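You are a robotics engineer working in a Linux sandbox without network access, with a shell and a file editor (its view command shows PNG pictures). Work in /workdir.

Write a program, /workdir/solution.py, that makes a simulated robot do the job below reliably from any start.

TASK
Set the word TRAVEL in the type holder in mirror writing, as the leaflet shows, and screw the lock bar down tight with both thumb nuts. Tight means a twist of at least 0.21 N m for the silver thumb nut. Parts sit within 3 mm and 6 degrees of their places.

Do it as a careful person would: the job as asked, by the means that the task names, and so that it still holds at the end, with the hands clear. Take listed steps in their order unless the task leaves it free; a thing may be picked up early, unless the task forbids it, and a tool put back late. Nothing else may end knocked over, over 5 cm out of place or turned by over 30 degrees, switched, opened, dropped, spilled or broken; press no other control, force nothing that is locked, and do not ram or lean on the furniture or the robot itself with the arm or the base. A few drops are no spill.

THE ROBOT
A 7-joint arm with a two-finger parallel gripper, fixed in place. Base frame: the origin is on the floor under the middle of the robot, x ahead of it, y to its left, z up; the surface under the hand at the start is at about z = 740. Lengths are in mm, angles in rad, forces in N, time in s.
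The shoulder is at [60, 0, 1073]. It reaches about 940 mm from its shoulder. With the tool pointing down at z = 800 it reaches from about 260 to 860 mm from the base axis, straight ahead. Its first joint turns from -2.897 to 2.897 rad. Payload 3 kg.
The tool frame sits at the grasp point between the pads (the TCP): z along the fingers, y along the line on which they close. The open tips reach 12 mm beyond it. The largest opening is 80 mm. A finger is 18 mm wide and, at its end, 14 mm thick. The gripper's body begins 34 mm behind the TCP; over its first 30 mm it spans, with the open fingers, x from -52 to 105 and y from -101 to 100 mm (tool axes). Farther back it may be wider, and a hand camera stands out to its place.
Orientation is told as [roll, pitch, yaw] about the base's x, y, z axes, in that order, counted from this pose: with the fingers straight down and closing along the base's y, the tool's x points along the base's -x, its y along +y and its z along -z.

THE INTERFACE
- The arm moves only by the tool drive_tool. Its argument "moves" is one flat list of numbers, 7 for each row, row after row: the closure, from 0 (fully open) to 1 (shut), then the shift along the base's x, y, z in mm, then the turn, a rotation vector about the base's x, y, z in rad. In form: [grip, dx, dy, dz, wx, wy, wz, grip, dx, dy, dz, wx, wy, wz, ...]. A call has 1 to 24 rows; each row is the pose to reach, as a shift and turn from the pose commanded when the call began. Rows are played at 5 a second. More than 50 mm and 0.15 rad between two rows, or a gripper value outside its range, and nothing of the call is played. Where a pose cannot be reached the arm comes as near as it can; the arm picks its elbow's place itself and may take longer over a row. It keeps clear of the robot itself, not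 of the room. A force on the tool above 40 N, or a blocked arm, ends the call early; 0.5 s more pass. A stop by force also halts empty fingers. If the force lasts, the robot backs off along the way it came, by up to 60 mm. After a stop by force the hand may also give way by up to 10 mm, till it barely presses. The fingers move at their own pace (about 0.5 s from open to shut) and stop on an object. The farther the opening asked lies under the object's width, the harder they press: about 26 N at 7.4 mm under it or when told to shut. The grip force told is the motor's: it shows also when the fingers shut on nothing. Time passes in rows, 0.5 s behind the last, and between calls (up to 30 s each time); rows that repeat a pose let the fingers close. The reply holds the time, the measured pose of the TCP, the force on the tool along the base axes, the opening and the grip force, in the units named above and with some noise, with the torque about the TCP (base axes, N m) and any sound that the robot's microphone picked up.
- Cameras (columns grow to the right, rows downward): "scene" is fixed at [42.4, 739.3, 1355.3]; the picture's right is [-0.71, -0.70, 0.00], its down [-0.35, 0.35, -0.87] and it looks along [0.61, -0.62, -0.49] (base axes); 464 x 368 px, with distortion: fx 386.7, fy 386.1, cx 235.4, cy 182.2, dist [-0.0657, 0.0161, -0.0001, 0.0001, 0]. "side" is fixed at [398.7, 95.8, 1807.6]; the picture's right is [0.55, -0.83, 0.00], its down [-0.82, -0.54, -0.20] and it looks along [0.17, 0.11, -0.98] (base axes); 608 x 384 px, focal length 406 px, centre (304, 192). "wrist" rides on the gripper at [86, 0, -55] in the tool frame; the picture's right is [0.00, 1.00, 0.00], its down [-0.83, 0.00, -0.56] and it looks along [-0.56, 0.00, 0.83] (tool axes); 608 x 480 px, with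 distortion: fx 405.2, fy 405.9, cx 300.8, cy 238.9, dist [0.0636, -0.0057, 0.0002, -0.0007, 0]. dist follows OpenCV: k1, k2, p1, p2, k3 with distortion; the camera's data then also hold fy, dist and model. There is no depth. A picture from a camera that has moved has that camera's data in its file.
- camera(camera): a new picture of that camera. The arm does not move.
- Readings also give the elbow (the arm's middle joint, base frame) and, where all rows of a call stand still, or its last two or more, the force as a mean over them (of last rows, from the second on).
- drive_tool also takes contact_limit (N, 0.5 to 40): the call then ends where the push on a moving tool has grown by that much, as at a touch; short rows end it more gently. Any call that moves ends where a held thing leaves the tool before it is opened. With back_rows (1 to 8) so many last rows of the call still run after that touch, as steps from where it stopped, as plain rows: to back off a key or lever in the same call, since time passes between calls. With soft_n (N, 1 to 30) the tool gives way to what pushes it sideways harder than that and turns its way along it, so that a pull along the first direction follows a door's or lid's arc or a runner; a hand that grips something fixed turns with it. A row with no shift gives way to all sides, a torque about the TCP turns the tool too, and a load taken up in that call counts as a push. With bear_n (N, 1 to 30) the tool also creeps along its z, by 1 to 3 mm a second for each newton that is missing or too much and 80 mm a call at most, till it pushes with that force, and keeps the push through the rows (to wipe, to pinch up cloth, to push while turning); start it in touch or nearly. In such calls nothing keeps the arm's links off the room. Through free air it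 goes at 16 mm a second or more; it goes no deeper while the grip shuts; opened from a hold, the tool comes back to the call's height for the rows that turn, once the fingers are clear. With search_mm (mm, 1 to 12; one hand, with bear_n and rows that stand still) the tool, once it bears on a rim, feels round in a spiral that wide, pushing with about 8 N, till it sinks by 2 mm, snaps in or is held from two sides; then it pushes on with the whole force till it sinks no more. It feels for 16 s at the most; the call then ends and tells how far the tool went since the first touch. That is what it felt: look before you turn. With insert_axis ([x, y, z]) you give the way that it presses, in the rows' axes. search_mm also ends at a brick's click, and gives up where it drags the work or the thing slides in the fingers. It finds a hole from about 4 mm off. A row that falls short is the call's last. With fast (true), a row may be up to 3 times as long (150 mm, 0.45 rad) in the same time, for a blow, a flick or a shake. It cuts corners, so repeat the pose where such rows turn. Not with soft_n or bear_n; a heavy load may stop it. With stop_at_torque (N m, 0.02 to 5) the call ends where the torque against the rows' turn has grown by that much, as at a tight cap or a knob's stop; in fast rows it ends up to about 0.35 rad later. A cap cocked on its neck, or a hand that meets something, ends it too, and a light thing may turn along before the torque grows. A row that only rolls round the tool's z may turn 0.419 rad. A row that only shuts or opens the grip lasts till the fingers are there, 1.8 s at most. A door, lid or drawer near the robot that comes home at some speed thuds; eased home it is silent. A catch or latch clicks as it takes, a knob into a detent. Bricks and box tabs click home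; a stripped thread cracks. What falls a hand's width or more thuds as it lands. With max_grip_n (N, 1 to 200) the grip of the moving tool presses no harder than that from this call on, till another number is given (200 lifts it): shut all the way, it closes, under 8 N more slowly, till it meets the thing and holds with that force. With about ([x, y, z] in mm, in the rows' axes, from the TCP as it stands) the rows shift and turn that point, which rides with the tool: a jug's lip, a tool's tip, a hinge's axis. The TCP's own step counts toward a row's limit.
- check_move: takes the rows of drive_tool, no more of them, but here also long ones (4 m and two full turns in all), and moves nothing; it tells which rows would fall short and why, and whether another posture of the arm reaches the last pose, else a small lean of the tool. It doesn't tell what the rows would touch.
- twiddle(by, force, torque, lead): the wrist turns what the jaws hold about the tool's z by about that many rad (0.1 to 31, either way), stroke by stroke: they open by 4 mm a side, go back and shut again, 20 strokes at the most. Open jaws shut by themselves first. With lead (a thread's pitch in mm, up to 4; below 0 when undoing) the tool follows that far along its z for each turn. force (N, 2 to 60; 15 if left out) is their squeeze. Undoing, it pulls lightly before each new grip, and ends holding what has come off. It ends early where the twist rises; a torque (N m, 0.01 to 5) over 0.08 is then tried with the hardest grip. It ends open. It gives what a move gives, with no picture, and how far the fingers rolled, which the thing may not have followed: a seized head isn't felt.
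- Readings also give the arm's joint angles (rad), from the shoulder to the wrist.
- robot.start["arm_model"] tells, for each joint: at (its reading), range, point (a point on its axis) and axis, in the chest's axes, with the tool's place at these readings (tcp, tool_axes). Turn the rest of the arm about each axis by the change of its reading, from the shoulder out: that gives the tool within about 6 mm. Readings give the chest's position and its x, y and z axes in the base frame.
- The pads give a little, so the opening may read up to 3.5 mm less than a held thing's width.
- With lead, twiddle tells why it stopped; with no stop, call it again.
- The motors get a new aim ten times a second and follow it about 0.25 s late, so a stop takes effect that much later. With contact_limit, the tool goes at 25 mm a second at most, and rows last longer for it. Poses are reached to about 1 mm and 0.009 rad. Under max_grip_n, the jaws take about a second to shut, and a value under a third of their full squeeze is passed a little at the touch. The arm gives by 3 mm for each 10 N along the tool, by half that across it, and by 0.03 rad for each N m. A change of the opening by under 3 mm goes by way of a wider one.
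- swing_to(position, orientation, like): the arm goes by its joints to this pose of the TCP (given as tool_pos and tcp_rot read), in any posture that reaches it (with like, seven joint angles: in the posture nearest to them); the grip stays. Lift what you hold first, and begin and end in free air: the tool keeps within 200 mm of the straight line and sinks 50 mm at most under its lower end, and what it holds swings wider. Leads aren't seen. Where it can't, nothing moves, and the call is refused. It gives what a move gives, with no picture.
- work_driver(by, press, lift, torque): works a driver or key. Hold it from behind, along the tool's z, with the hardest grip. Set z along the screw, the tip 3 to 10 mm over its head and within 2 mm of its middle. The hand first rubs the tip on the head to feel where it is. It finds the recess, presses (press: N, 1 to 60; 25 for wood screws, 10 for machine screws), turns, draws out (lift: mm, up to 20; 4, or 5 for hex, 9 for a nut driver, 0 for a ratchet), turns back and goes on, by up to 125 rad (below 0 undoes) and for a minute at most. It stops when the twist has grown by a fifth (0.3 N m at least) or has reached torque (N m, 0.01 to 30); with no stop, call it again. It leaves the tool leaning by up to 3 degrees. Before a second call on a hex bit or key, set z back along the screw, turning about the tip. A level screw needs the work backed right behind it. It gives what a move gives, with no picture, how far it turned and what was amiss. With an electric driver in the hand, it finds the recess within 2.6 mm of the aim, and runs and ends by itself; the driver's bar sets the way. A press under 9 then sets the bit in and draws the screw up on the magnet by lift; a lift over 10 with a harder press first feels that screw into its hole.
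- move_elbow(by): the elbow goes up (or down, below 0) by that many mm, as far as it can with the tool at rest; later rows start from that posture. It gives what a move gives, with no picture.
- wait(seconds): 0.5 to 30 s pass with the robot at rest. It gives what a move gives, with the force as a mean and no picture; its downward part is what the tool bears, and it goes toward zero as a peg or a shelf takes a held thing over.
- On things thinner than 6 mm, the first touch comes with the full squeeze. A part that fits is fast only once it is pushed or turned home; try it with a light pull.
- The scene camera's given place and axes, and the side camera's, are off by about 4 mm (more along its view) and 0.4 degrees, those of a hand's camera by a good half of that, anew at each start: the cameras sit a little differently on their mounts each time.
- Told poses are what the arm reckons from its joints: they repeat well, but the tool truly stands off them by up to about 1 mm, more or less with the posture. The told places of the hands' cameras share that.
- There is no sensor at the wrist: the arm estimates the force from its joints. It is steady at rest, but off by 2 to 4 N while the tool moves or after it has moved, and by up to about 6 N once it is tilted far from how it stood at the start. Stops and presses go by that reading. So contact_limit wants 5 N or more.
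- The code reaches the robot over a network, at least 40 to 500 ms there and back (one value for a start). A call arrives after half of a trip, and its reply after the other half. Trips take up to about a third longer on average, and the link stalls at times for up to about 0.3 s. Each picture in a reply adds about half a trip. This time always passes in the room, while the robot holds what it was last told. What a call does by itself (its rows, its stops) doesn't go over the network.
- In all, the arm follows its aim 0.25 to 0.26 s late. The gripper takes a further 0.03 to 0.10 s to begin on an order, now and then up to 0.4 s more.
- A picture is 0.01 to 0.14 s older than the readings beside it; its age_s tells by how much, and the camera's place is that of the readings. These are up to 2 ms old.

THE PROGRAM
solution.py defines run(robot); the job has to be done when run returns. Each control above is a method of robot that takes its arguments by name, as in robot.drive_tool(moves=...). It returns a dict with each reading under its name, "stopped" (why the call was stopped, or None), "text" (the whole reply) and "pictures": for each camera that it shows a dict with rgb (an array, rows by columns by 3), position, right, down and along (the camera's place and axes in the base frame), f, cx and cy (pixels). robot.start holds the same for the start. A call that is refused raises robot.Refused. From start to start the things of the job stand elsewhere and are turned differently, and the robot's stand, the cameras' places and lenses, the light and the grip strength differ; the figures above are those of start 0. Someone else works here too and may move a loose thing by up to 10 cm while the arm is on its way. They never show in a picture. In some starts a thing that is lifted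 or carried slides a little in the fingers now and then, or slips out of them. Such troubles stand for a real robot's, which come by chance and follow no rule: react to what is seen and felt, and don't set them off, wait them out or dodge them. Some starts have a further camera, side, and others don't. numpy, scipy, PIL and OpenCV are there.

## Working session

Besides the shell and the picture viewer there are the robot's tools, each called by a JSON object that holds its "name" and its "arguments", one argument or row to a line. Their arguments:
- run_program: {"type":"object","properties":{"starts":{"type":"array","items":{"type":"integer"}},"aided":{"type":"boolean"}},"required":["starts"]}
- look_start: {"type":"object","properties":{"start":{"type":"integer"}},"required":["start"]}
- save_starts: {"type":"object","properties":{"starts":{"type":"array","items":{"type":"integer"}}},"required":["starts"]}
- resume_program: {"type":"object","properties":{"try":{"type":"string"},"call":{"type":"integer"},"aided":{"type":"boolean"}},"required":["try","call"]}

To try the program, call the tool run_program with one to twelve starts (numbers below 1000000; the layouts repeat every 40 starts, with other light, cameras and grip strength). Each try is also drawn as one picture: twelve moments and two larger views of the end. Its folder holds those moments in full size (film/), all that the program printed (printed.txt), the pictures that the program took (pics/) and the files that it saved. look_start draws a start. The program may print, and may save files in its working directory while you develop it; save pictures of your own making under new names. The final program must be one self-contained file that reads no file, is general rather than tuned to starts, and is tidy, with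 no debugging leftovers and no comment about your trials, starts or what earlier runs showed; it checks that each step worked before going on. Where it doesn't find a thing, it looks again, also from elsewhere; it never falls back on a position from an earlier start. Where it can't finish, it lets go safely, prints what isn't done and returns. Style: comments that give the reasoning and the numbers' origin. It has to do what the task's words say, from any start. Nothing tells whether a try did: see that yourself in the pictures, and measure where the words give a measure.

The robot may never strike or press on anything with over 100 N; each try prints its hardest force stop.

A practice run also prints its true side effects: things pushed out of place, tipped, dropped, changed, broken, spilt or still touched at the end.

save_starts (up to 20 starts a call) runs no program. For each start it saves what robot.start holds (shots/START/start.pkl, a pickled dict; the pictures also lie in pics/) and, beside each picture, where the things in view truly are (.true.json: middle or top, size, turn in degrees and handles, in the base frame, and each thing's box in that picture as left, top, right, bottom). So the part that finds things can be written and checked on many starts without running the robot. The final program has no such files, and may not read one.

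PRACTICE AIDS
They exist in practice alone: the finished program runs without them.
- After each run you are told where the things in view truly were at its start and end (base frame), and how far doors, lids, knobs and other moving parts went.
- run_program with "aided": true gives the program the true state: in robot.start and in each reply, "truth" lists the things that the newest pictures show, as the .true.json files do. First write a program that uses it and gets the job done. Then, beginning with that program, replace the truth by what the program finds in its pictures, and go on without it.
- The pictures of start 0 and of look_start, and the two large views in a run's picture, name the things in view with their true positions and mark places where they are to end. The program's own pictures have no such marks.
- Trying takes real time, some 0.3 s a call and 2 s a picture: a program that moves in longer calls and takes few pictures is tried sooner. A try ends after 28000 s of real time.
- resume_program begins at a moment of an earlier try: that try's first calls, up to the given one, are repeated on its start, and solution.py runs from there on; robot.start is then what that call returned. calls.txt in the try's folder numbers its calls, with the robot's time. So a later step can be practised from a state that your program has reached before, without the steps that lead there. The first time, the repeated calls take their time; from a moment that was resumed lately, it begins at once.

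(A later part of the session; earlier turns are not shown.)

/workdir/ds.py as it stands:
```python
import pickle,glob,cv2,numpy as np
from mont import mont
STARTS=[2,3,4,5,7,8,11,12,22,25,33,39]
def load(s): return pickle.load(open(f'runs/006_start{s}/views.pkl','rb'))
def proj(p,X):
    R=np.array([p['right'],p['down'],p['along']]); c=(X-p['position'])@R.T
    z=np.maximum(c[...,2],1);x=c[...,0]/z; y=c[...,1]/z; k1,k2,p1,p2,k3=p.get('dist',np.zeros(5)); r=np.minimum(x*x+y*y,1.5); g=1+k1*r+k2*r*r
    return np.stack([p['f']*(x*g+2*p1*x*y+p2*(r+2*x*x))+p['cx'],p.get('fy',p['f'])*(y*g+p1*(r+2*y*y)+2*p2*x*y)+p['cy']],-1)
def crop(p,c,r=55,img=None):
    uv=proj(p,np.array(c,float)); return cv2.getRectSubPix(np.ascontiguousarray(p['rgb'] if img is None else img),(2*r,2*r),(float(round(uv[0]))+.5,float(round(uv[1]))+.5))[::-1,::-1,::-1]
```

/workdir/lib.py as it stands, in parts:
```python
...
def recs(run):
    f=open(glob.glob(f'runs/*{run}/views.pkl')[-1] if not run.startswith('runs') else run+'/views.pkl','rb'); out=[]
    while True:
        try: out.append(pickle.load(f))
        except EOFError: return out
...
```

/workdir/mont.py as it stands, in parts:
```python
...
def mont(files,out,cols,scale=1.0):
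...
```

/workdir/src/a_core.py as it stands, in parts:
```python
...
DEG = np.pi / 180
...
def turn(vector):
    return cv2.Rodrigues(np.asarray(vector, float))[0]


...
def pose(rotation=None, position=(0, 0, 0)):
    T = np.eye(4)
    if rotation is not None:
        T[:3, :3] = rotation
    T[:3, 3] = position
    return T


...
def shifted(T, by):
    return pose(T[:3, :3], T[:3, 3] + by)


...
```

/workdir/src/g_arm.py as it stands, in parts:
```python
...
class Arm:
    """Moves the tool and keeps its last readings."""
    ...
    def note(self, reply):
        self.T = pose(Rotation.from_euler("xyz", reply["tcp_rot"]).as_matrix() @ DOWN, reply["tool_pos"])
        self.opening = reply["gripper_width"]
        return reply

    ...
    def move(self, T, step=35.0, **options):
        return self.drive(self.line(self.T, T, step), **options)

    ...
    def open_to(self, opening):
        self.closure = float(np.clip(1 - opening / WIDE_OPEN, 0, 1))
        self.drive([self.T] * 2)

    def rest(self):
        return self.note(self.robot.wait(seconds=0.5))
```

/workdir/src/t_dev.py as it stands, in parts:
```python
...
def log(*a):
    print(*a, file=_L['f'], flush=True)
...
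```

{"name": "run_program", "arguments": {
  "starts": [6],
  "aided": true
}}

```text
start 6: the program ran to its end; ended at 628 s after 333 calls; force stops 0; side effects: none; picture: runs/009_start6/film.png
truly, at the start (base frame, mm): brass letter v type middle [496.0, -47.0, 759.0], turned -84.0 degrees; brass letter e type middle [551.0, 62.0, 769.0], turned 156.0 degrees; brass letter t type middle [493.0, 186.0, 759.0], turned 120.0 degrees; brass letter a type middle [547.0, -286.0, 769.0], turned -84.0 degrees; brass letter l type middle [497.0, -190.0, 759.0], turned 45.0 degrees; brass letter r type middle [787.0, 41.0, 769.0], turned 121.0 degrees; lock bar middle [725.0, 20.0, 765.0], turned -90.0 degrees; silver thumb nut middle [537.0, 302.0, 757.0], turned -48.0 degrees; silver thumb nut middle [758.0, -133.0, 757.0], turned 122.0 degrees; brass letter f type middle [655.0, -170.0, 769.0], turned -90.0 degrees; type holder middle [615.0, 20.0, 776.0], turned -90.0 degrees; green project board middle [655.0, 20.0, 751.0], turned -90.0 degrees
truly, at the end (base frame, mm): brass letter v type middle [602.0, 30.0, 783.0], turned -98.0 degrees; brass letter e type middle [605.0, 55.0, 783.0], turned -98.0 degrees; brass letter t type middle [592.0, -43.0, 783.0], turned -98.0 degrees; brass letter a type middle [598.0, 6.0, 783.0], turned -98.0 degrees; brass letter l type middle [609.0, 79.0, 783.0], turned -98.0 degrees; brass letter r type middle [594.0, -18.0, 783.0], turned -98.0 degrees; lock bar middle [600.0, 19.0, 783.0], turned 82.0 degrees; silver thumb nut middle [642.0, 158.0, 757.0], turned 116.0 degrees; silver thumb nut middle [586.0, -81.0, 799.0], turned -16.0 degrees; type holder middle [600.0, 19.0, 776.0],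 turned -98.0 degrees; green project board middle [655.0, 20.0, 751.0], turned -90.0 degrees; brass letter k type middle [585.0, 270.0, 769.0], turned -90.0 degrees; brass letter f type middle [655.0, -170.0, 769.0], turned -90.0 degrees; journal title leaflet middle [927.0, 18.0, 873.0], turned -91.0 degrees
```

```bash
cd /workdir && cat > lg.sh <<'E'
#!/bin/bash
# compact log
f=$(ls -d /workdir/runs/*$1 | tail -1)/log.txt
grep -v '^ pic' $f | sed -e 's/the force on the tool changed by as much as was asked; the commanded pose now lies on the row.s line, as far along as the tool got/TOUCH/' -e 's/; the commanded pose is now the measured one//' -e 's/array//g' -e 's/  */ /g' | cut -c1-${2:-330}
E
chmod +x lg.sh; ./lg.sh 009_start6 520 | grep -v '^ update\|^inspect'
```

```text
corr [ 0.465 -0.884 -1.534 0.001 0.003 -0.001] holder [614.534 18.93 749.843] -90.1093838357575
survey
plan 0.0s T@[492.8 184.8 758.1] t0 y121 s1.8 k 89 final at [ 0. 0. 31.5] lean 15->15 cost 0.3 [404.463 0.345 -1.859]
hold [-0.221 -0.362 -0.144 -0.003 0. 0.002] 0.77 first [-0.918 -0.384 -0.197 -0.002 -0.035 0.001] 0.81 15 opening 15.7
holder [ 0.1 0.1 0.146 0. -0. -0.001] 0.9881947024996661
 off [ 0.656 -0.032 0.087 0.003 -0. -0.001]
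 #56 drive_tool {'contact_limit': 5} | stopped in row 16: TOUCH | time: 105.3 ; tool_pos: [614.6, -40.9, 795.4] ; ft_force: [-1.5, -1.1, 0.8] ; torque: [-0.15, -0.02, -0.31] ; gripper_width: 15.7 ; grasp_force: 43.4
 down [ 0.97 -0.434 0.106 0.001 -0. -0.001]
placed [-0.908 -0.464 -0.353 -0.001 -0. 0. ] True
plan 1.6s R@[786.5 39.7 768.5] t0 y122 s2.1 k 692 REST [704. 258. 750.] t0 at [ 0. 0. 31.5] lean 15->15 cost 0.2 [605.54 0.438 -0.57 ]
hold [-0.443 -0.747 -0.986 -0.001 -0.067 0.002] 0.78 first [-0.713 -0.764 -0.729 -0.001 -0.06 0.001] 0.79 15 opening 17.8
 #82 drive_tool {'contact_limit': 5} | stopped in row 6: TOUCH | time: 150.7 ; tool_pos: [705.1, 257.9, 781.5] ; ft_force: [-1.0, -0.5, -1.5] ; torque: [-0.24, 0.09, -0.12] ; gripper_width: 17.8 ; grasp_force: 44.0
plan 0.0s R@[704.2 257.8 770.3] t0 y30 s2.0 k 99 final at [ 0. 0. 31.5] lean 0->0 cost 0.1 [612.036 0.728 -0.139]
hold [-1.808 -0.545 0.249 -0.003 -0.019 0. ] 0.83 first [-1.842 -0.551 0.275 -0.002 -0.019 0. ] 0.77 15 opening 15.7
holder [-0.068 -0.199 -0.002 -0. -0. -0. ] 0.9757948252609764
 off [-0.178 0.268 -0.134 0.001 -0.003 0.002]
 #101 drive_tool {'contact_limit': 5} | stopped in row 17: TOUCH | time: 186.7 ; tool_pos: [615.5, -16.3, 795.7] ; ft_force: [-2.4, -2.2, -0.6] ; torque: [-0.12, -0.02, -0.11] ; gripper_width: 15.7 ; grasp_force: 44.1
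 down [-0.086 0.47 0.367 -0.001 0.002 -0. ]
placed [ 0.012 0.49 -0.373 0.001 0.002 0. ] True
plan 0.0s A@[ 546.2 -286.9 768.8] t0 y-85 s2.1 k 99 final at [ 0. 0. 31.5] lean 0->0 cost 0.1 [483.998 0.448 0.944]
hold [ 0.073 0.319 0.069 0. -0.002 0.001] 0.69 first [ 0.444 0.284 -0.162 -0.001 -0.034 0.001] 0.76 15 opening 15.8
holder [-0.086 0.129 0.026 -0. -0. 0. ] 0.9900008255644915
 off [ 0.579 0.225 0.045 -0.001 0.002 0. ]
 #134 drive_tool {'contact_limit': 5} | stopped in row 16: TOUCH | time: 244.2 ; tool_pos: [615.2, 6.2, 795.4] ; ft_force: [-2.4, -1.1, 0.5] ; torque: [-0.23, -0.06, 0.04] ; gripper_width: 15.7 ; grasp_force: 44.2
 down [-0.32 0.231 -0.056 -0.001 0.002 0. ]
placed [ 0.251 0.267 0.057 0.001 0.002 -0. ] True
plan 0.0s V@[495.8 -47.7 758.7] t0 y-81 s2.1 k 109 final at [ 0. 0. 31.5] lean 15->15 cost 0.5 [379.228 0.341 1.154]
hold [ 0.039 -0.412 -0.147 0.001 -0.001 -0.001] 0.76 first [ 0.53 -0.439 -0.229 -0.001 -0.034 -0.001] 0.73 15 opening 15.7
holder [-0.044 0.035 0.107 0. 0. 0.001] 0.964929098556704
 off [-0.625 0.512 -0.176 -0.007 -0.004 0.001]
 #154 drive_tool {'contact_limit': 5} | stopped in row 17: TOUCH | time: 275.9 ; tool_pos: [614.7, 31.1, 796.0] ; ft_force: [-1.9, -1.4, 0.6] ; torque: [-0.24, -0.15, -0.25] ; gripper_width: 15.7 ; grasp_force: 44.0
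 down [ 0.055 -0.386 -0. -0. 0.003 -0.008]
placed [-0.151 -0.316 0.013 0.002 0.003 0.007] True
plan 0.0s E@[551. 61.2 768.6] t0 y155 s2.6 k 506 final at [ 0. 0. 31.5] lean 8->8 cost 0.2 [437.336 0.496 0.52 ]
hold [ 0.032 1.073 1.848 -0.002 0.151 -0. ] 0.72 first [ 0.03 1.064 1.841 -0.002 0.15 -0. ] 0.68 15 opening 15.7
holder [-0. -0.135 0.051 0. 0. -0.001] 0.995124815151549
 off [ 0.542 -0.711 0.142 -0.006 0.004 -0. ]
 #175 drive_tool {'contact_limit': 5} | stopped in row 7: TOUCH | time: 310.3 ; tool_pos: [615.5, 53.4, 809.6] ; ft_force: [-1.9, -1.4, -1.2] ; torque: [-0.09, 0.01, -0.09] ; gripper_width: 15.7 ; grasp_force: 43.8
 down [ 0.096 -0.266 -12.354 -0.004 0.004 -0. ]
 #178 drive_tool {'bear_n': 8, 'search_mm': 3, 'insert_axis': [0, 0, -1]} | stopped in row 5: it sank and bears again, or is held from two sides | time: 316.7 ; tool_pos: [615.2, 52.3, 803.0] ; ft_force: [-1.3, 0.2, 0.7] ; mean force: [-4.44, -1.38, 5.45] ; torque: [0.01, -0.08, -0.23] ; gripper_width: 15.7 ; grasp_force: 43.7 ; the tool went since the first touch: [-0.4, -1.0, -6.3]
 search [ 1.328 0.059 -5.778 0.002 0.001 -0.005]
placed [ 1.472 -0.014 5.747 0.003 -0.001 0.005] True
plan 0.0s L@[ 496.6 -191.3 758.8] t0 y45 s1.7 k 104 final at [ 0. 0. 31.5] lean 8->7 cost 0.1 [409.671 0.352 -1.129]
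hold [-3.067 -0.642 1.171 -0.002 0.072 0. ] 0.78 first [-3.246 -0.649 1.365 -0.001 0.076 0. ] 0.72 15 opening 15.7
holder [ 0.093 0.12 -0.042 0. -0. 0.001] 0.9444504503528799
 off [ 0.606 0.023 -0.172 -0.002 0.002 -0.002]
 #199 drive_tool {'contact_limit': 5} | stopped in row 17: TOUCH | time: 355.0 ; tool_pos: [615.5, 83.9, 798.1] ; ft_force: [0.4, -1.0, 0.1] ; torque: [-0.33, -0.05, 0.03] ; gripper_width: 15.7 ; grasp_force: 44.1
 down [-0.455 0.229 -0.836 -0.002 0.004 0.002]
placed [ 0.377 0.28 0.791 0.002 0.004 -0.002] True
plan 0.1s bar@[724.4 18.7 764.5] t0 y90 s0.0 k 262 final at [ 0. 0. 10.5] lean 0->0 cost 3.3 [584.321 0.64 1.6 ]
hold [-0.241 -0.145 0.772 -0.004 -0.006 -0.002] 0.51 first [-0.397 -0.163 1.047 -0.002 -0.009 -0.004] 0.58 100 opening 33.3
holder [0. 0. 0. 0. 0. 0.] 0.0
 off [ 0.016 -0.001 1.169 -0.001 0.004 0. ]
 #220 drive_tool {'contact_limit': 5} | stopped in row 5: TOUCH | time: 391.3 ; tool_pos: [615.1, 18.6, 811.6] ; ft_force: [-0.9, -0.8, 3.0] ; torque: [-0.1, 0.2, -0.09] ; gripper_width: 33.3 ; grasp_force: 43.6
 down [ 0.154 -0.344 -21.228 -0.001 -0.001 -0.002]
 #223 drive_tool {'bear_n': 8, 'search_mm': 3, 'insert_axis': [0, 0, -1]} | stopped in row 5: it sank and bears again, or is held from two sides | time: 398.8 ; tool_pos: [614.6, 21.2, 792.0] ; ft_force: [-0.8, -1.1, -0.2] ; mean force: [-1.26, -2.19, 5.43] ; torque: [-0.27, 0.22, -0.12] ; gripper_width: 33.3 ; grasp_force: 43.6 ; the tool went since the first touch: [-0.5, 2.4, -19.4]
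 search [-2.565 0.382 -1.651 -0.011 -0.01 0. ]
placed [-1.443 -0.451 -0.907 -0. 0. -0.004] True
plan 0.3s nut@[ 756.7 -134.1 756.9] t0 y-104 s0.0 k 360 final at [ 0. 0. 14.5] lean 0->0 cost 0.9 [629.815 0.743 0.582]
hold [ 0.559 0.122 0.586 -0.002 -0.003 0.001] 0.8 first [ 0.459 0.112 0.661 -0.003 -0.009 0.001] 0.68 15 opening 25.3
holder [ 0.441 -0.024 -0.019 0. 0. 0.001] 1.0
 off [ 0.267 -0.141 0.421 0.003 0.001 -0.005]
 down [ 0.545 0.354 8.022 -0.004 -0. 0.001]
 #248 twiddle {'by': 31, 'torque': 0.3, 'lead': 1.0} | the grip shut on nothing | time: 488.6 ; tool_pos: [615.4, -80.3, 814.0] ; ft_force: [1.1, -2.3, -0.7] ; mean force: [0.85, -2.36, -0.84] ; torque: [-0.1, 0.28, -0.16] ; gripper_width: 0.0 ; grasp_force: 0.1 ; fingers rolled: 4.014 ; strokes: 2
 tw [ -0.092 -0.233 -13.18 -0.007 -0.002 0.866]
 #251 twiddle {'by': 31, 'torque': 0.3, 'lead': 1.0} | the jaws are shut, and hold nothing | time: 492.7 ; tool_pos: [615.4, -80.3, 814.0] ; ft_force: [0.8, -2.6, -1.2] ; mean force: [0.89, -2.48, -1.11] ; torque: [-0.07, 0.29, -0.2] ; gripper_width: 0.0 ; grasp_force: 0.1 ; fingers rolled: 0.0 ; strokes: 0
 tw [ -0.092 -0.233 -13.18 -0.007 -0.002 0.866]
 #254 twiddle {'by': 31, 'torque': 0.3, 'lead': 1.0} | the jaws are shut, and hold nothing | time: 496.8 ; tool_pos: [615.4, -80.3, 814.0] ; ft_force: [0.8, -2.5, -1.1] ; mean force: [0.74, -2.32, -1.14] ; torque: [-0.12, 0.27, -0.21] ; gripper_width: 0.0 ; grasp_force: 0.0 ; fingers rolled: 0.0 ; strokes: 0
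 tw [ -0.092 -0.233 -13.18 -0.007 -0.002 0.866]
 #257 twiddle {'by': 31, 'torque': 0.3, 'lead': 1.0} | the jaws are shut, and hold nothing | time: 500.8 ; tool_pos: [615.4, -80.3, 814.0] ; ft_force: [0.3, -1.9, -1.4] ; mean force: [0.47, -2.05, -1.42] ; torque: [-0.17, 0.26, -0.24] ; gripper_width: 0.0 ; grasp_force: 0.0 ; fingers rolled: 0.0 ; strokes: 0
 tw [ -0.092 -0.233 -13.18 -0.007 -0.002 0.866]
 #260 twiddle {'by': 31, 'torque': 0.3, 'lead': 1.0} | the jaws are shut, and hold nothing | time: 504.8 ; tool_pos: [615.4, -80.3, 814.0] ; ft_force: [0.4, -2.0, -1.7] ; mean force: [0.4, -1.89, -1.74] ; torque: [-0.14, 0.31, -0.23] ; gripper_width: 0.0 ; grasp_force: 0.1 ; fingers rolled: 0.0 ; strokes: 0
 tw [ -0.092 -0.233 -13.18 -0.007 -0.002 0.866]
 #263 twiddle {'by': 31, 'torque': 0.3, 'lead': 1.0} | the jaws are shut, and hold nothing | time: 508.8 ; tool_pos: [615.4, -80.3, 814.0] ; ft_force: [0.3, -1.8, -1.8] ; mean force: [0.56, -1.83, -1.75] ; torque: [-0.16, 0.29, -0.22] ; gripper_width: 0.0 ; grasp_force: 0.1 ; fingers rolled: 0.0 ; strokes: 0
 tw [ -0.092 -0.233 -13.18 -0.007 -0.002 0.866]
 #266 twiddle {'by': 31, 'torque': 0.3, 'lead': 1.0} | the jaws are shut, and hold nothing | time: 512.9 ; tool_pos: [615.4, -80.3, 814.0] ; ft_force: [0.2, -1.8, -1.9] ; mean force: [0.19, -2.12, -1.99] ; torque: [-0.14, 0.24, -0.21] ; gripper_width: 0.0 ; grasp_force: 0.0 ; fingers rolled: 0.0 ; strokes: 0
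 tw [ -0.092 -0.233 -13.18 -0.007 -0.002 0.866]
 #269 twiddle {'by': 31, 'torque': 0.3, 'lead': 1.0} | the jaws are shut, and hold nothing | time: 516.9 ; tool_pos: [615.4, -80.3, 814.0] ; ft_force: [0.4, -2.0, -2.2] ; mean force: [0.3, -1.93, -2.04] ; torque: [-0.14, 0.26, -0.24] ; gripper_width: 0.0 ; grasp_force: 0.0 ; fingers rolled: 0.0 ; strokes: 0
 tw [ -0.092 -0.233 -13.18 -0.007 -0.002 0.866]
 #272 twiddle {'by': 31, 'torque': 0.3, 'lead': 1.0} | the jaws are shut, and hold nothing | time: 520.9 ; tool_pos: [615.4, -80.3, 814.0] ; ft_force: [0.2, -1.6, -2.8] ; mean force: [0.28, -1.53, -2.65] ; torque: [-0.18, 0.26, -0.28] ; gripper_width: 0.0 ; grasp_force: 0.1 ; fingers rolled: 0.0 ; strokes: 0
 tw [ -0.092 -0.233 -13.18 -0.007 -0.002 0.866]
 #275 twiddle {'by': 31, 'torque': 0.3, 'lead': 1.0} | the jaws are shut, and hold nothing | time: 524.9 ; tool_pos: [615.4, -80.3, 814.0] ; ft_force: [0.7, -1.7, -2.4] ; mean force: [0.59, -1.69, -2.54] ; torque: [-0.16, 0.31, -0.25] ; gripper_width: 0.0 ; grasp_force: 0.0 ; fingers rolled: 0.0 ; strokes: 0
 tw [ -0.092 -0.233 -13.18 -0.007 -0.002 0.866]
placed [ 0.249 1.159 13.183 0.004 0.003 -0.866] False
plan 0.4s nut@[536.8 299.6 756.9] t0 y-3 s0.0 k 216 final at [ 0. 0. 14.5] lean 0->0 cost 1.0 [485.875 0.417 0.089]
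hold [-0.533 -0.688 -0.772 0.001 0.002 -0. ] 0.72 first [-0.551 -0.699 -0.788 0.002 0.005 -0.001] 0.63 100 opening 25.3
holder [-1.056 1.093 -0.014 -0. -0. 0.016] 0.20986396439937477
 off [-0.136 -0.308 0.593 0.001 0.002 0.002]
 #297 drive_tool {'contact_limit': 5} | stopped in row 6: TOUCH | time: 562.3 ; tool_pos: [614.9, 119.6, 816.2] ; ft_force: [-1.5, -1.9, -1.3] ; torque: [-0.02, -0.12, -0.23] ; gripper_width: 25.3 ; grasp_force: 43.8
 down [-0.239 -0.136 0.193 0.001 0.002 0.002]
 #300 twiddle {'by': 31, 'torque': 0.3, 'lead': 1.0} | the grip shut on nothing | time: 585.6 ; tool_pos: [614.6, 119.6, 814.0] ; ft_force: [-0.9, -0.6, 1.4] ; mean force: [-1.12, -0.53, 1.92] ; torque: [-0.12, -0.01, -0.12] ; gripper_width: 0.0 ; grasp_force: 18.2 ; fingers rolled: 1.047 ; strokes: 1
 tw [ -0.11 -0.383 -14.407 0.006 -0.006 -2.091]
 #303 twiddle {'by': 31, 'torque': 0.3, 'lead': 1.0} | the jaws are shut, and hold nothing | time: 589.7 ; tool_pos: [614.6, 119.6, 814.0] ; ft_force: [-1.1, -0.8, 1.5] ; mean force: [-1.02, -0.7, 1.49] ; torque: [-0.11, -0.05, -0.13] ; gripper_width: 0.0 ; grasp_force: 18.4 ; fingers rolled: 0.0 ; strokes: 0
 tw [ -0.11 -0.383 -14.407 0.007 -0.007 -2.091]
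 #306 twiddle {'by': 31, 'torque': 0.3, 'lead': 1.0} | the jaws are shut, and hold nothing | time: 593.7 ; tool_pos: [614.6, 119.6, 814.0] ; ft_force: [-1.0, -0.7, 1.4] ; mean force: [-1.0, -0.62, 1.45] ; torque: [-0.12, -0.05, -0.14] ; gripper_width: 0.0 ; grasp_force: 18.5 ; fingers rolled: 0.0 ; strokes: 0
 tw [ -0.11 -0.383 -14.407 0.007 -0.007 -2.091]
 #309 twiddle {'by': 31, 'torque': 0.3, 'lead': 1.0} | the jaws are shut, and hold nothing | time: 597.7 ; tool_pos: [614.6, 119.6, 814.0] ; ft_force: [-1.0, -0.8, 1.8] ; mean force: [-1.03, -0.61, 1.62] ; torque: [-0.09, -0.03, -0.12] ; gripper_width: 0.0 ; grasp_force: 18.3 ; fingers rolled: 0.0 ; strokes: 0
 tw [ -0.11 -0.383 -14.407 0.007 -0.007 -2.091]
 #312 twiddle {'by': 31, 'torque': 0.3, 'lead': 1.0} | the jaws are shut, and hold nothing | time: 601.7 ; tool_pos: [614.6, 119.6, 814.0] ; ft_force: [-0.9, -0.6, 1.7] ; mean force: [-0.88, -0.69, 1.67] ; torque: [-0.1, -0.05, -0.11] ; gripper_width: 0.0 ; grasp_force: 18.4 ; fingers rolled: 0.0 ; strokes: 0
 tw [ -0.11 -0.383 -14.407 0.007 -0.007 -2.091]
 #315 twiddle {'by': 31, 'torque': 0.3, 'lead': 1.0} | the jaws are shut, and hold nothing | time: 605.8 ; tool_pos: [614.6, 119.6, 814.0] ; ft_force: [-0.8, -0.6, 1.7] ; mean force: [-0.81, -0.68, 1.67] ; torque: [-0.1, -0.02, -0.1] ; gripper_width: 0.0 ; grasp_force: 18.7 ; fingers rolled: 0.0 ; strokes: 0
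 tw [ -0.11 -0.383 -14.407 0.007 -0.007 -2.091]
 #318 twiddle {'by': 31, 'torque': 0.3, 'lead': 1.0} | the jaws are shut, and hold nothing | time: 609.8 ; tool_pos: [614.6, 119.6, 814.0] ; ft_force: [-0.7, -0.8, 1.9] ; mean force: [-0.81, -0.62, 1.96] ; torque: [-0.1, -0.01, -0.11] ; gripper_width: 0.0 ; grasp_force: 18.8 ; fingers rolled: 0.0 ; strokes: 0
 tw [ -0.11 -0.383 -14.407 0.007 -0.007 -2.091]
 #321 twiddle {'by': 31, 'torque': 0.3, 'lead': 1.0} | the jaws are shut, and hold nothing | time: 613.8 ; tool_pos: [614.6, 119.6, 814.0] ; ft_force: [-0.8, -0.5, 2.0] ; mean force: [-0.87, -0.51, 2.0] ; torque: [-0.14, -0.03, -0.12] ; gripper_width: 0.0 ; grasp_force: 18.4 ; fingers rolled: 0.0 ; strokes: 0
 tw [ -0.11 -0.383 -14.407 0.007 -0.007 -2.091]
 #324 twiddle {'by': 31, 'torque': 0.3, 'lead': 1.0} | the jaws are shut, and hold nothing | time: 617.9 ; tool_pos: [614.6, 119.6, 814.0] ; ft_force: [-1.1, -0.8, 2.0] ; mean force: [-0.99, -0.69, 2.1] ; torque: [-0.14, -0.07, -0.11] ; gripper_width: 0.0 ; grasp_force: 18.8 ; fingers rolled: 0.0 ; strokes: 0
 tw [ -0.11 -0.383 -14.407 0.007 -0.007 -2.091]
 #327 twiddle {'by': 31, 'torque': 0.3, 'lead': 1.0} | the jaws are shut, and hold nothing | time: 621.9 ; tool_pos: [614.6, 119.6, 814.0] ; ft_force: [-1.1, -0.8, 1.9] ; mean force: [-1.11, -0.81, 2.07] ; torque: [-0.16, -0.07, -0.11] ; gripper_width: 0.0 ; grasp_force: 18.7 ; fingers rolled: 0.0 ; strokes: 0
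 tw [ -0.11 -0.383 -14.407 0.007 -0.007 -2.091]
placed [ 0.548 1.203 14.417 -0.005 -0.013 2.091] False
END cpu 28.339874355
```

```bash
cd /workdir && grep -n 'pic' runs/009_start6/log.txt | sed -n 36,52p | tr '\n' ' '; awk '/^(24[0-9]|27[5-9]|28[0-2]) /' runs/009_start6/moves.txt | cut -c1-210; cat > pv.py <<'E'
from lib import *
R=recs(sys.argv[1]); ids=[int(a) for a in sys.argv[2:]]
mont([cv2.imdecode(R[i]['pic']['rgb'],1)[::-1,::-1,::-1] for i in ids],'v/a.png',min(3,len(ids)) if len(ids)!=4 else 2,0.8)
E
```

```text
93: pic 35 #177 96: pic 36 #182 100: pic 37 #185 102: pic 38 #195 108: pic 39 #203 112: pic 40 #206 114: pic 41 #216 120: pic 42 #222 123: pic 43 #227 127: pic 44 #231 129: pic 45 #241 134: pic 46 #247 137: pic 47 #250 140: pic 48 #253 143: pic 49 #256 146: pic 50 #259 149: pic 51 #262 240 wait {'seconds': 0.5} 430.8 [615.5, -80.9, 826.9] [0.0, -0.002, 1.567] [-1.5, -1.4, -0.5] [-0.4, -0.04, -0.22] 25.3 43.7 [-0.602, 0.487, 0.438, 2.162, -0.377, 0.564, -1.454] [255.9, -92.0, 1317.2]
242 drive_tool {} 432.6 [615.0, -79.7, 823.9] [0.0, -0.002, 1.567] [-2.2, -2.0, -0.4] [-0.35, -0.14, -0.28] 25.3 43.9 [-0.597, 0.492, 0.435, 2.164, -0.382, 0.557, -1.449] [258.1, -92.9, 1316.0]
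243 drive_tool {'contact_limit': 6} 433.6 [615.2, -80.4, 824.0] [-0.002, 0.004, 1.573] [-1.8, -2.2, -0.4] [-0.34, -0.12, -0.19] 25.3 44.6 [-0.593, 0.492, 0.431, 2.164, -0.389, 0.555, -1.447] [258.0, -92.1, 1316
244 drive_tool {'contact_limit': 6} 435.0 [615.3, -80.7, 819.2] [-0.002, 0.004, 1.573] [-1.3, -2.3, -1.3] [-0.31, -0.03, -0.09] 25.3 44.0 [-0.59, 0.503, 0.424, 2.162, -0.396, 0.548, -1.443] [260.0, -93.0, 1313.
245 drive_tool {'contact_limit': 5} 439.8 [614.8, -81.0, 809.6] [0.004, 0.003, 1.567] [0.0, -1.4, -0.7] [-0.03, 0.16, -0.16] 25.3 44.1 [-0.578, 0.524, 0.41, 2.154, -0.408, 0.541, -1.429] [265.1, -94.9, 1309.0]
246 wait {'seconds': 0.5} 441.1 [614.8, -81.0, 809.7] [0.004, 0.003, 1.567] [0.1, -1.1, -0.8] [-0.05, 0.18, -0.15] 25.3 44.1 [-0.578, 0.524, 0.41, 2.154, -0.408, 0.541, -1.429] [265.1, -94.9, 1309.0]
248 twiddle {'by': 31, 'torque': 0.3, 'lead': 1.0} 488.6 [615.4, -80.3, 814.0] [0.005, 0.003, 0.702] [1.1, -2.3, -0.7] [-0.1, 0.28, -0.16] 0.0 0.1 [-0.356, 0.478, 0.201, 2.164, -0.185, 0.518, -0.717] [269.1, -5
249 wait {'seconds': 0.5} 489.9 [615.4, -80.3, 814.0] [0.005, 0.003, 0.702] [0.9, -2.6, -0.9] [-0.04, 0.26, -0.16] 0.0 0.1 [-0.356, 0.478, 0.201, 2.164, -0.185, 0.518, -0.717] [269.1, -59.9, 1316.0]
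275 twiddle {'by': 31, 'torque': 0.3, 'lead': 1.0} 524.9 [615.4, -80.3, 814.0] [0.005, 0.003, 0.702] [0.7, -1.7, -2.4] [-0.16, 0.31, -0.25] 0.0 0.0 [-0.356, 0.478, 0.201, 2.164, -0.185, 0.518, -0.717] [269.1, -
276 wait {'seconds': 0.5} 526.2 [615.4, -80.3, 814.0] [0.005, 0.003, 0.702] [0.6, -1.6, -2.5] [-0.18, 0.33, -0.27] 0.0 0.0 [-0.356, 0.478, 0.201, 2.164, -0.185, 0.518, -0.717] [269.1, -59.9, 1316.0]
278 drive_tool {} 527.8 [615.4, -80.3, 814.0] [0.005, 0.003, 0.702] [0.6, -1.6, -2.4] [-0.18, 0.31, -0.27] 1.9 0.0 [-0.356, 0.478, 0.201, 2.164, -0.185, 0.518, -0.717] [269.1, -59.9, 1316.0]
279 drive_tool {} 529.8 [614.9, -80.0, 864.2] [0.005, 0.002, 0.7] [0.0, -1.8, -0.7] [-0.19, 0.06, -0.06] 1.9 0.0 [-0.379, 0.367, 0.23, 2.178, -0.14, 0.616, -0.747] [241.9, -52.2, 1338.9]
280 wait {'seconds': 0.5} 531.1 [615.0, -80.0, 864.0] [0.006, 0.003, 0.702] [-0.2, -1.5, -1.0] [-0.22, 0.05, -0.05] 1.9 0.0 [-0.379, 0.367, 0.23, 2.178, -0.141, 0.616, -0.747] [241.9, -52.2, 1338.9]
282 drive_tool {} 537.3 [536.6, 299.1, 814.7] [-0.004, 0.0, 0.47] [-0.7, -1.4, 0.0] [-0.38, 0.02, -0.22] 1.9 0.1 [0.278, 0.489, 0.269, 2.161, -0.26, 0.522, 0.274] [264.0, 81.1, 1315.1]
```

View /workdir/runs/009_start6/film.png

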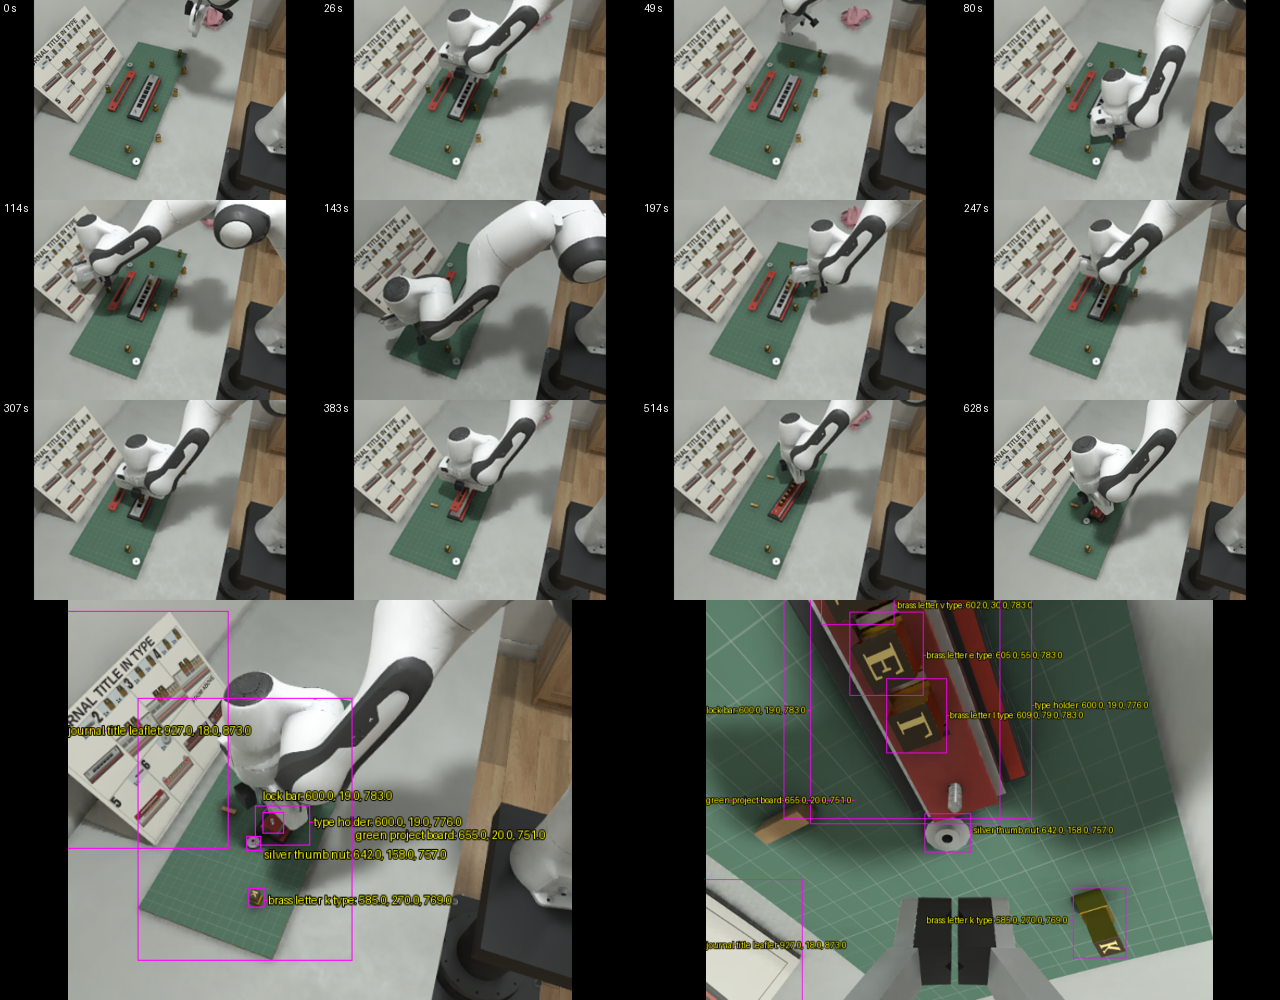

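```bash
cd /workdir
python3 - <<'E'
from lib import *
R=recs('009_start6')
for i in (46,47,57): print([t for t in R[i]['truth'] if 'nut' in t['name'] or 'bar' in t['name']])
E
cat > src/t_x1.py <<'E'

def _run(robot):
    arm=Arm(robot); arm.closure=1.0
    def show(tag,d=None):
        d=d or arm.rest()
        log(tag,d['tool_pos'],d['tcp_rot'][2],d.get('mean force'),d['torque'],d['gripper_width'],d['grasp_force'],{k:v for k,v in d.items() if 'sound' in k})
    show('0')
    arm.move(shifted(arm.T,-6*Z),0.5,contact_limit=5); show('down')
    base=arm.T.copy()
    def at(a,dz=0): 
        T=base@pose(turn(a*DEG*Z)); T[2,3]=arm.T[2,3]+dz; return T
    arm.move(at(30)); show('30')
    arm.open_to(33); show('open')
    robot.camera(camera='wrist')
    for k in range(30):
        arm.move(at(-30))
        d=arm.note(robot.twiddle(by=np.pi/3,lead=1.0,torque=0.3)); arm.closure=1-arm.opening/80
        log(d['tcp_rot'],d['joint angles'])
        if k%6==0 or d['stopped']: log([t for t in robot.camera(camera='wrist')['truth'] if 'nut' in t['name'] or 'holder' in t['name']])
        if d['stopped']: break
E
./build.sh dev x1
```

```text
[{'name': 'lock bar', 'centre': [615.0, 21.0, 783.0], 'size': [230.0, 34.0, 6.0], 'yaw': 90.0, 'tilt': 0, 'foot_top_z': [780.0, 786.0]}, {'name': 'silver thumb nut', 'centre': [537.0, 302.0, 757.0], 'size': [28.0, 28.0, 14.0], 'yaw': -48.0, 'tilt': 0, 'foot_top_z': [750.0, 764.0]}, {'name': 'silver thumb nut', 'centre': [615.0, -81.0, 802.0], 'size': [28.0, 28.0, 14.0], 'yaw': -111.0, 'tilt': 1, 'foot_top_z': [795.0, 809.0]}]
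[{'name': 'lock bar', 'centre': [600.0, 19.0, 783.0], 'size': [230.0, 34.0, 6.0], 'yaw': 82.0, 'tilt': 0, 'foot_top_z': [780.0, 786.0]}, {'name': 'silver thumb nut', 'centre': [537.0, 302.0, 757.0], 'size': [28.0, 28.0, 14.0], 'yaw': -48.0, 'tilt': 0, 'foot_top_z': [750.0, 764.0]}, {'name': 'silver thumb nut', 'centre': [586.0, -81.0, 799.0], 'size': [28.0, 28.0, 14.0], 'yaw': -16.0, 'tilt': 0, 'foot_top_z': [792.0, 806.0]}]
[{'name': 'lock bar', 'centre': [600.0, 19.0, 783.0], 'size': [230.0, 34.0, 6.0], 'yaw': 82.0, 'tilt': 0, 'foot_top_z': [780.0, 786.0]}, {'name': 'silver thumb nut', 'centre': [537.0, 302.0, 757.0], 'size': [28.0, 28.0, 14.0], 'yaw': -48.0, 'tilt': 0, 'foot_top_z': [750.0, 764.0]}, {'name': 'silver thumb nut', 'centre': [586.0, -81.0, 799.0], 'size': [28.0, 28.0, 14.0], 'yaw': -16.0, 'tilt': 0, 'foot_top_z': [792.0, 806.0]}]
1694 solution.py
```

{"name": "resume_program", "arguments": {
  "try": "009_start6",
  "call": 247,
  "aided": true
}}

```text
start 6: the program ran to its end; ended at 758 s after 73 calls; force stops 0; side effects: none; picture: runs/010_start6/film.png
truly, at the start (base frame, mm): brass letter v type middle [496.0, -47.0, 759.0], turned -84.0 degrees; brass letter e type middle [551.0, 62.0, 769.0], turned 156.0 degrees; brass letter t type middle [493.0, 186.0, 759.0], turned 120.0 degrees; brass letter a type middle [547.0, -286.0, 769.0], turned -84.0 degrees; brass letter l type middle [497.0, -190.0, 759.0], turned 45.0 degrees; brass letter r type middle [787.0, 41.0, 769.0], turned 121.0 degrees; lock bar middle [725.0, 20.0, 765.0], turned -90.0 degrees; silver thumb nut middle [537.0, 302.0, 757.0], turned -48.0 degrees; silver thumb nut middle [758.0, -133.0, 757.0], turned 122.0 degrees; brass letter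 f type middle [655.0, -170.0, 769.0], turned -90.0 degrees; type holder middle [615.0, 20.0, 776.0], turned -90.0 degrees; green project board middle [655.0, 20.0, 751.0], turned -90.0 degrees
truly, at the end (base frame, mm): brass letter v type middle [615.0, 32.0, 783.0], turned -90.0 degrees; brass letter e type middle [615.0, 57.0, 783.0], turned -90.0 degrees; brass letter t type middle [615.0, -42.0, 783.0], turned -90.0 degrees; brass letter a type middle [615.0, 7.0, 783.0], turned -90.0 degrees; brass letter l type middle [615.0, 81.0, 783.0], turned -90.0 degrees; brass letter r type middle [615.0, -17.0, 783.0], turned -90.0 degrees; lock bar middle [614.0, 20.0, 783.0], turned 90.0 degrees; silver thumb nut middle [537.0, 302.0, 757.0], turned -48.0 degrees; silver thumb nut middle [615.0, -80.0, 794.0], turned 82.0 degrees; brass letter f type middle [655.0, -170.0, 769.0], turned -90.0 degrees; type holder middle [615.0, 20.0, 776.0], turned -90.0 degrees; green project board middle [655.0, 20.0, 751.0], turned -90.0 degrees; journal title leaflet middle [927.0, 18.0, 873.0], turned -91.0 degrees; brass letter k type middle [585.0, 270.0, 769.0], turned -90.0 degrees
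```

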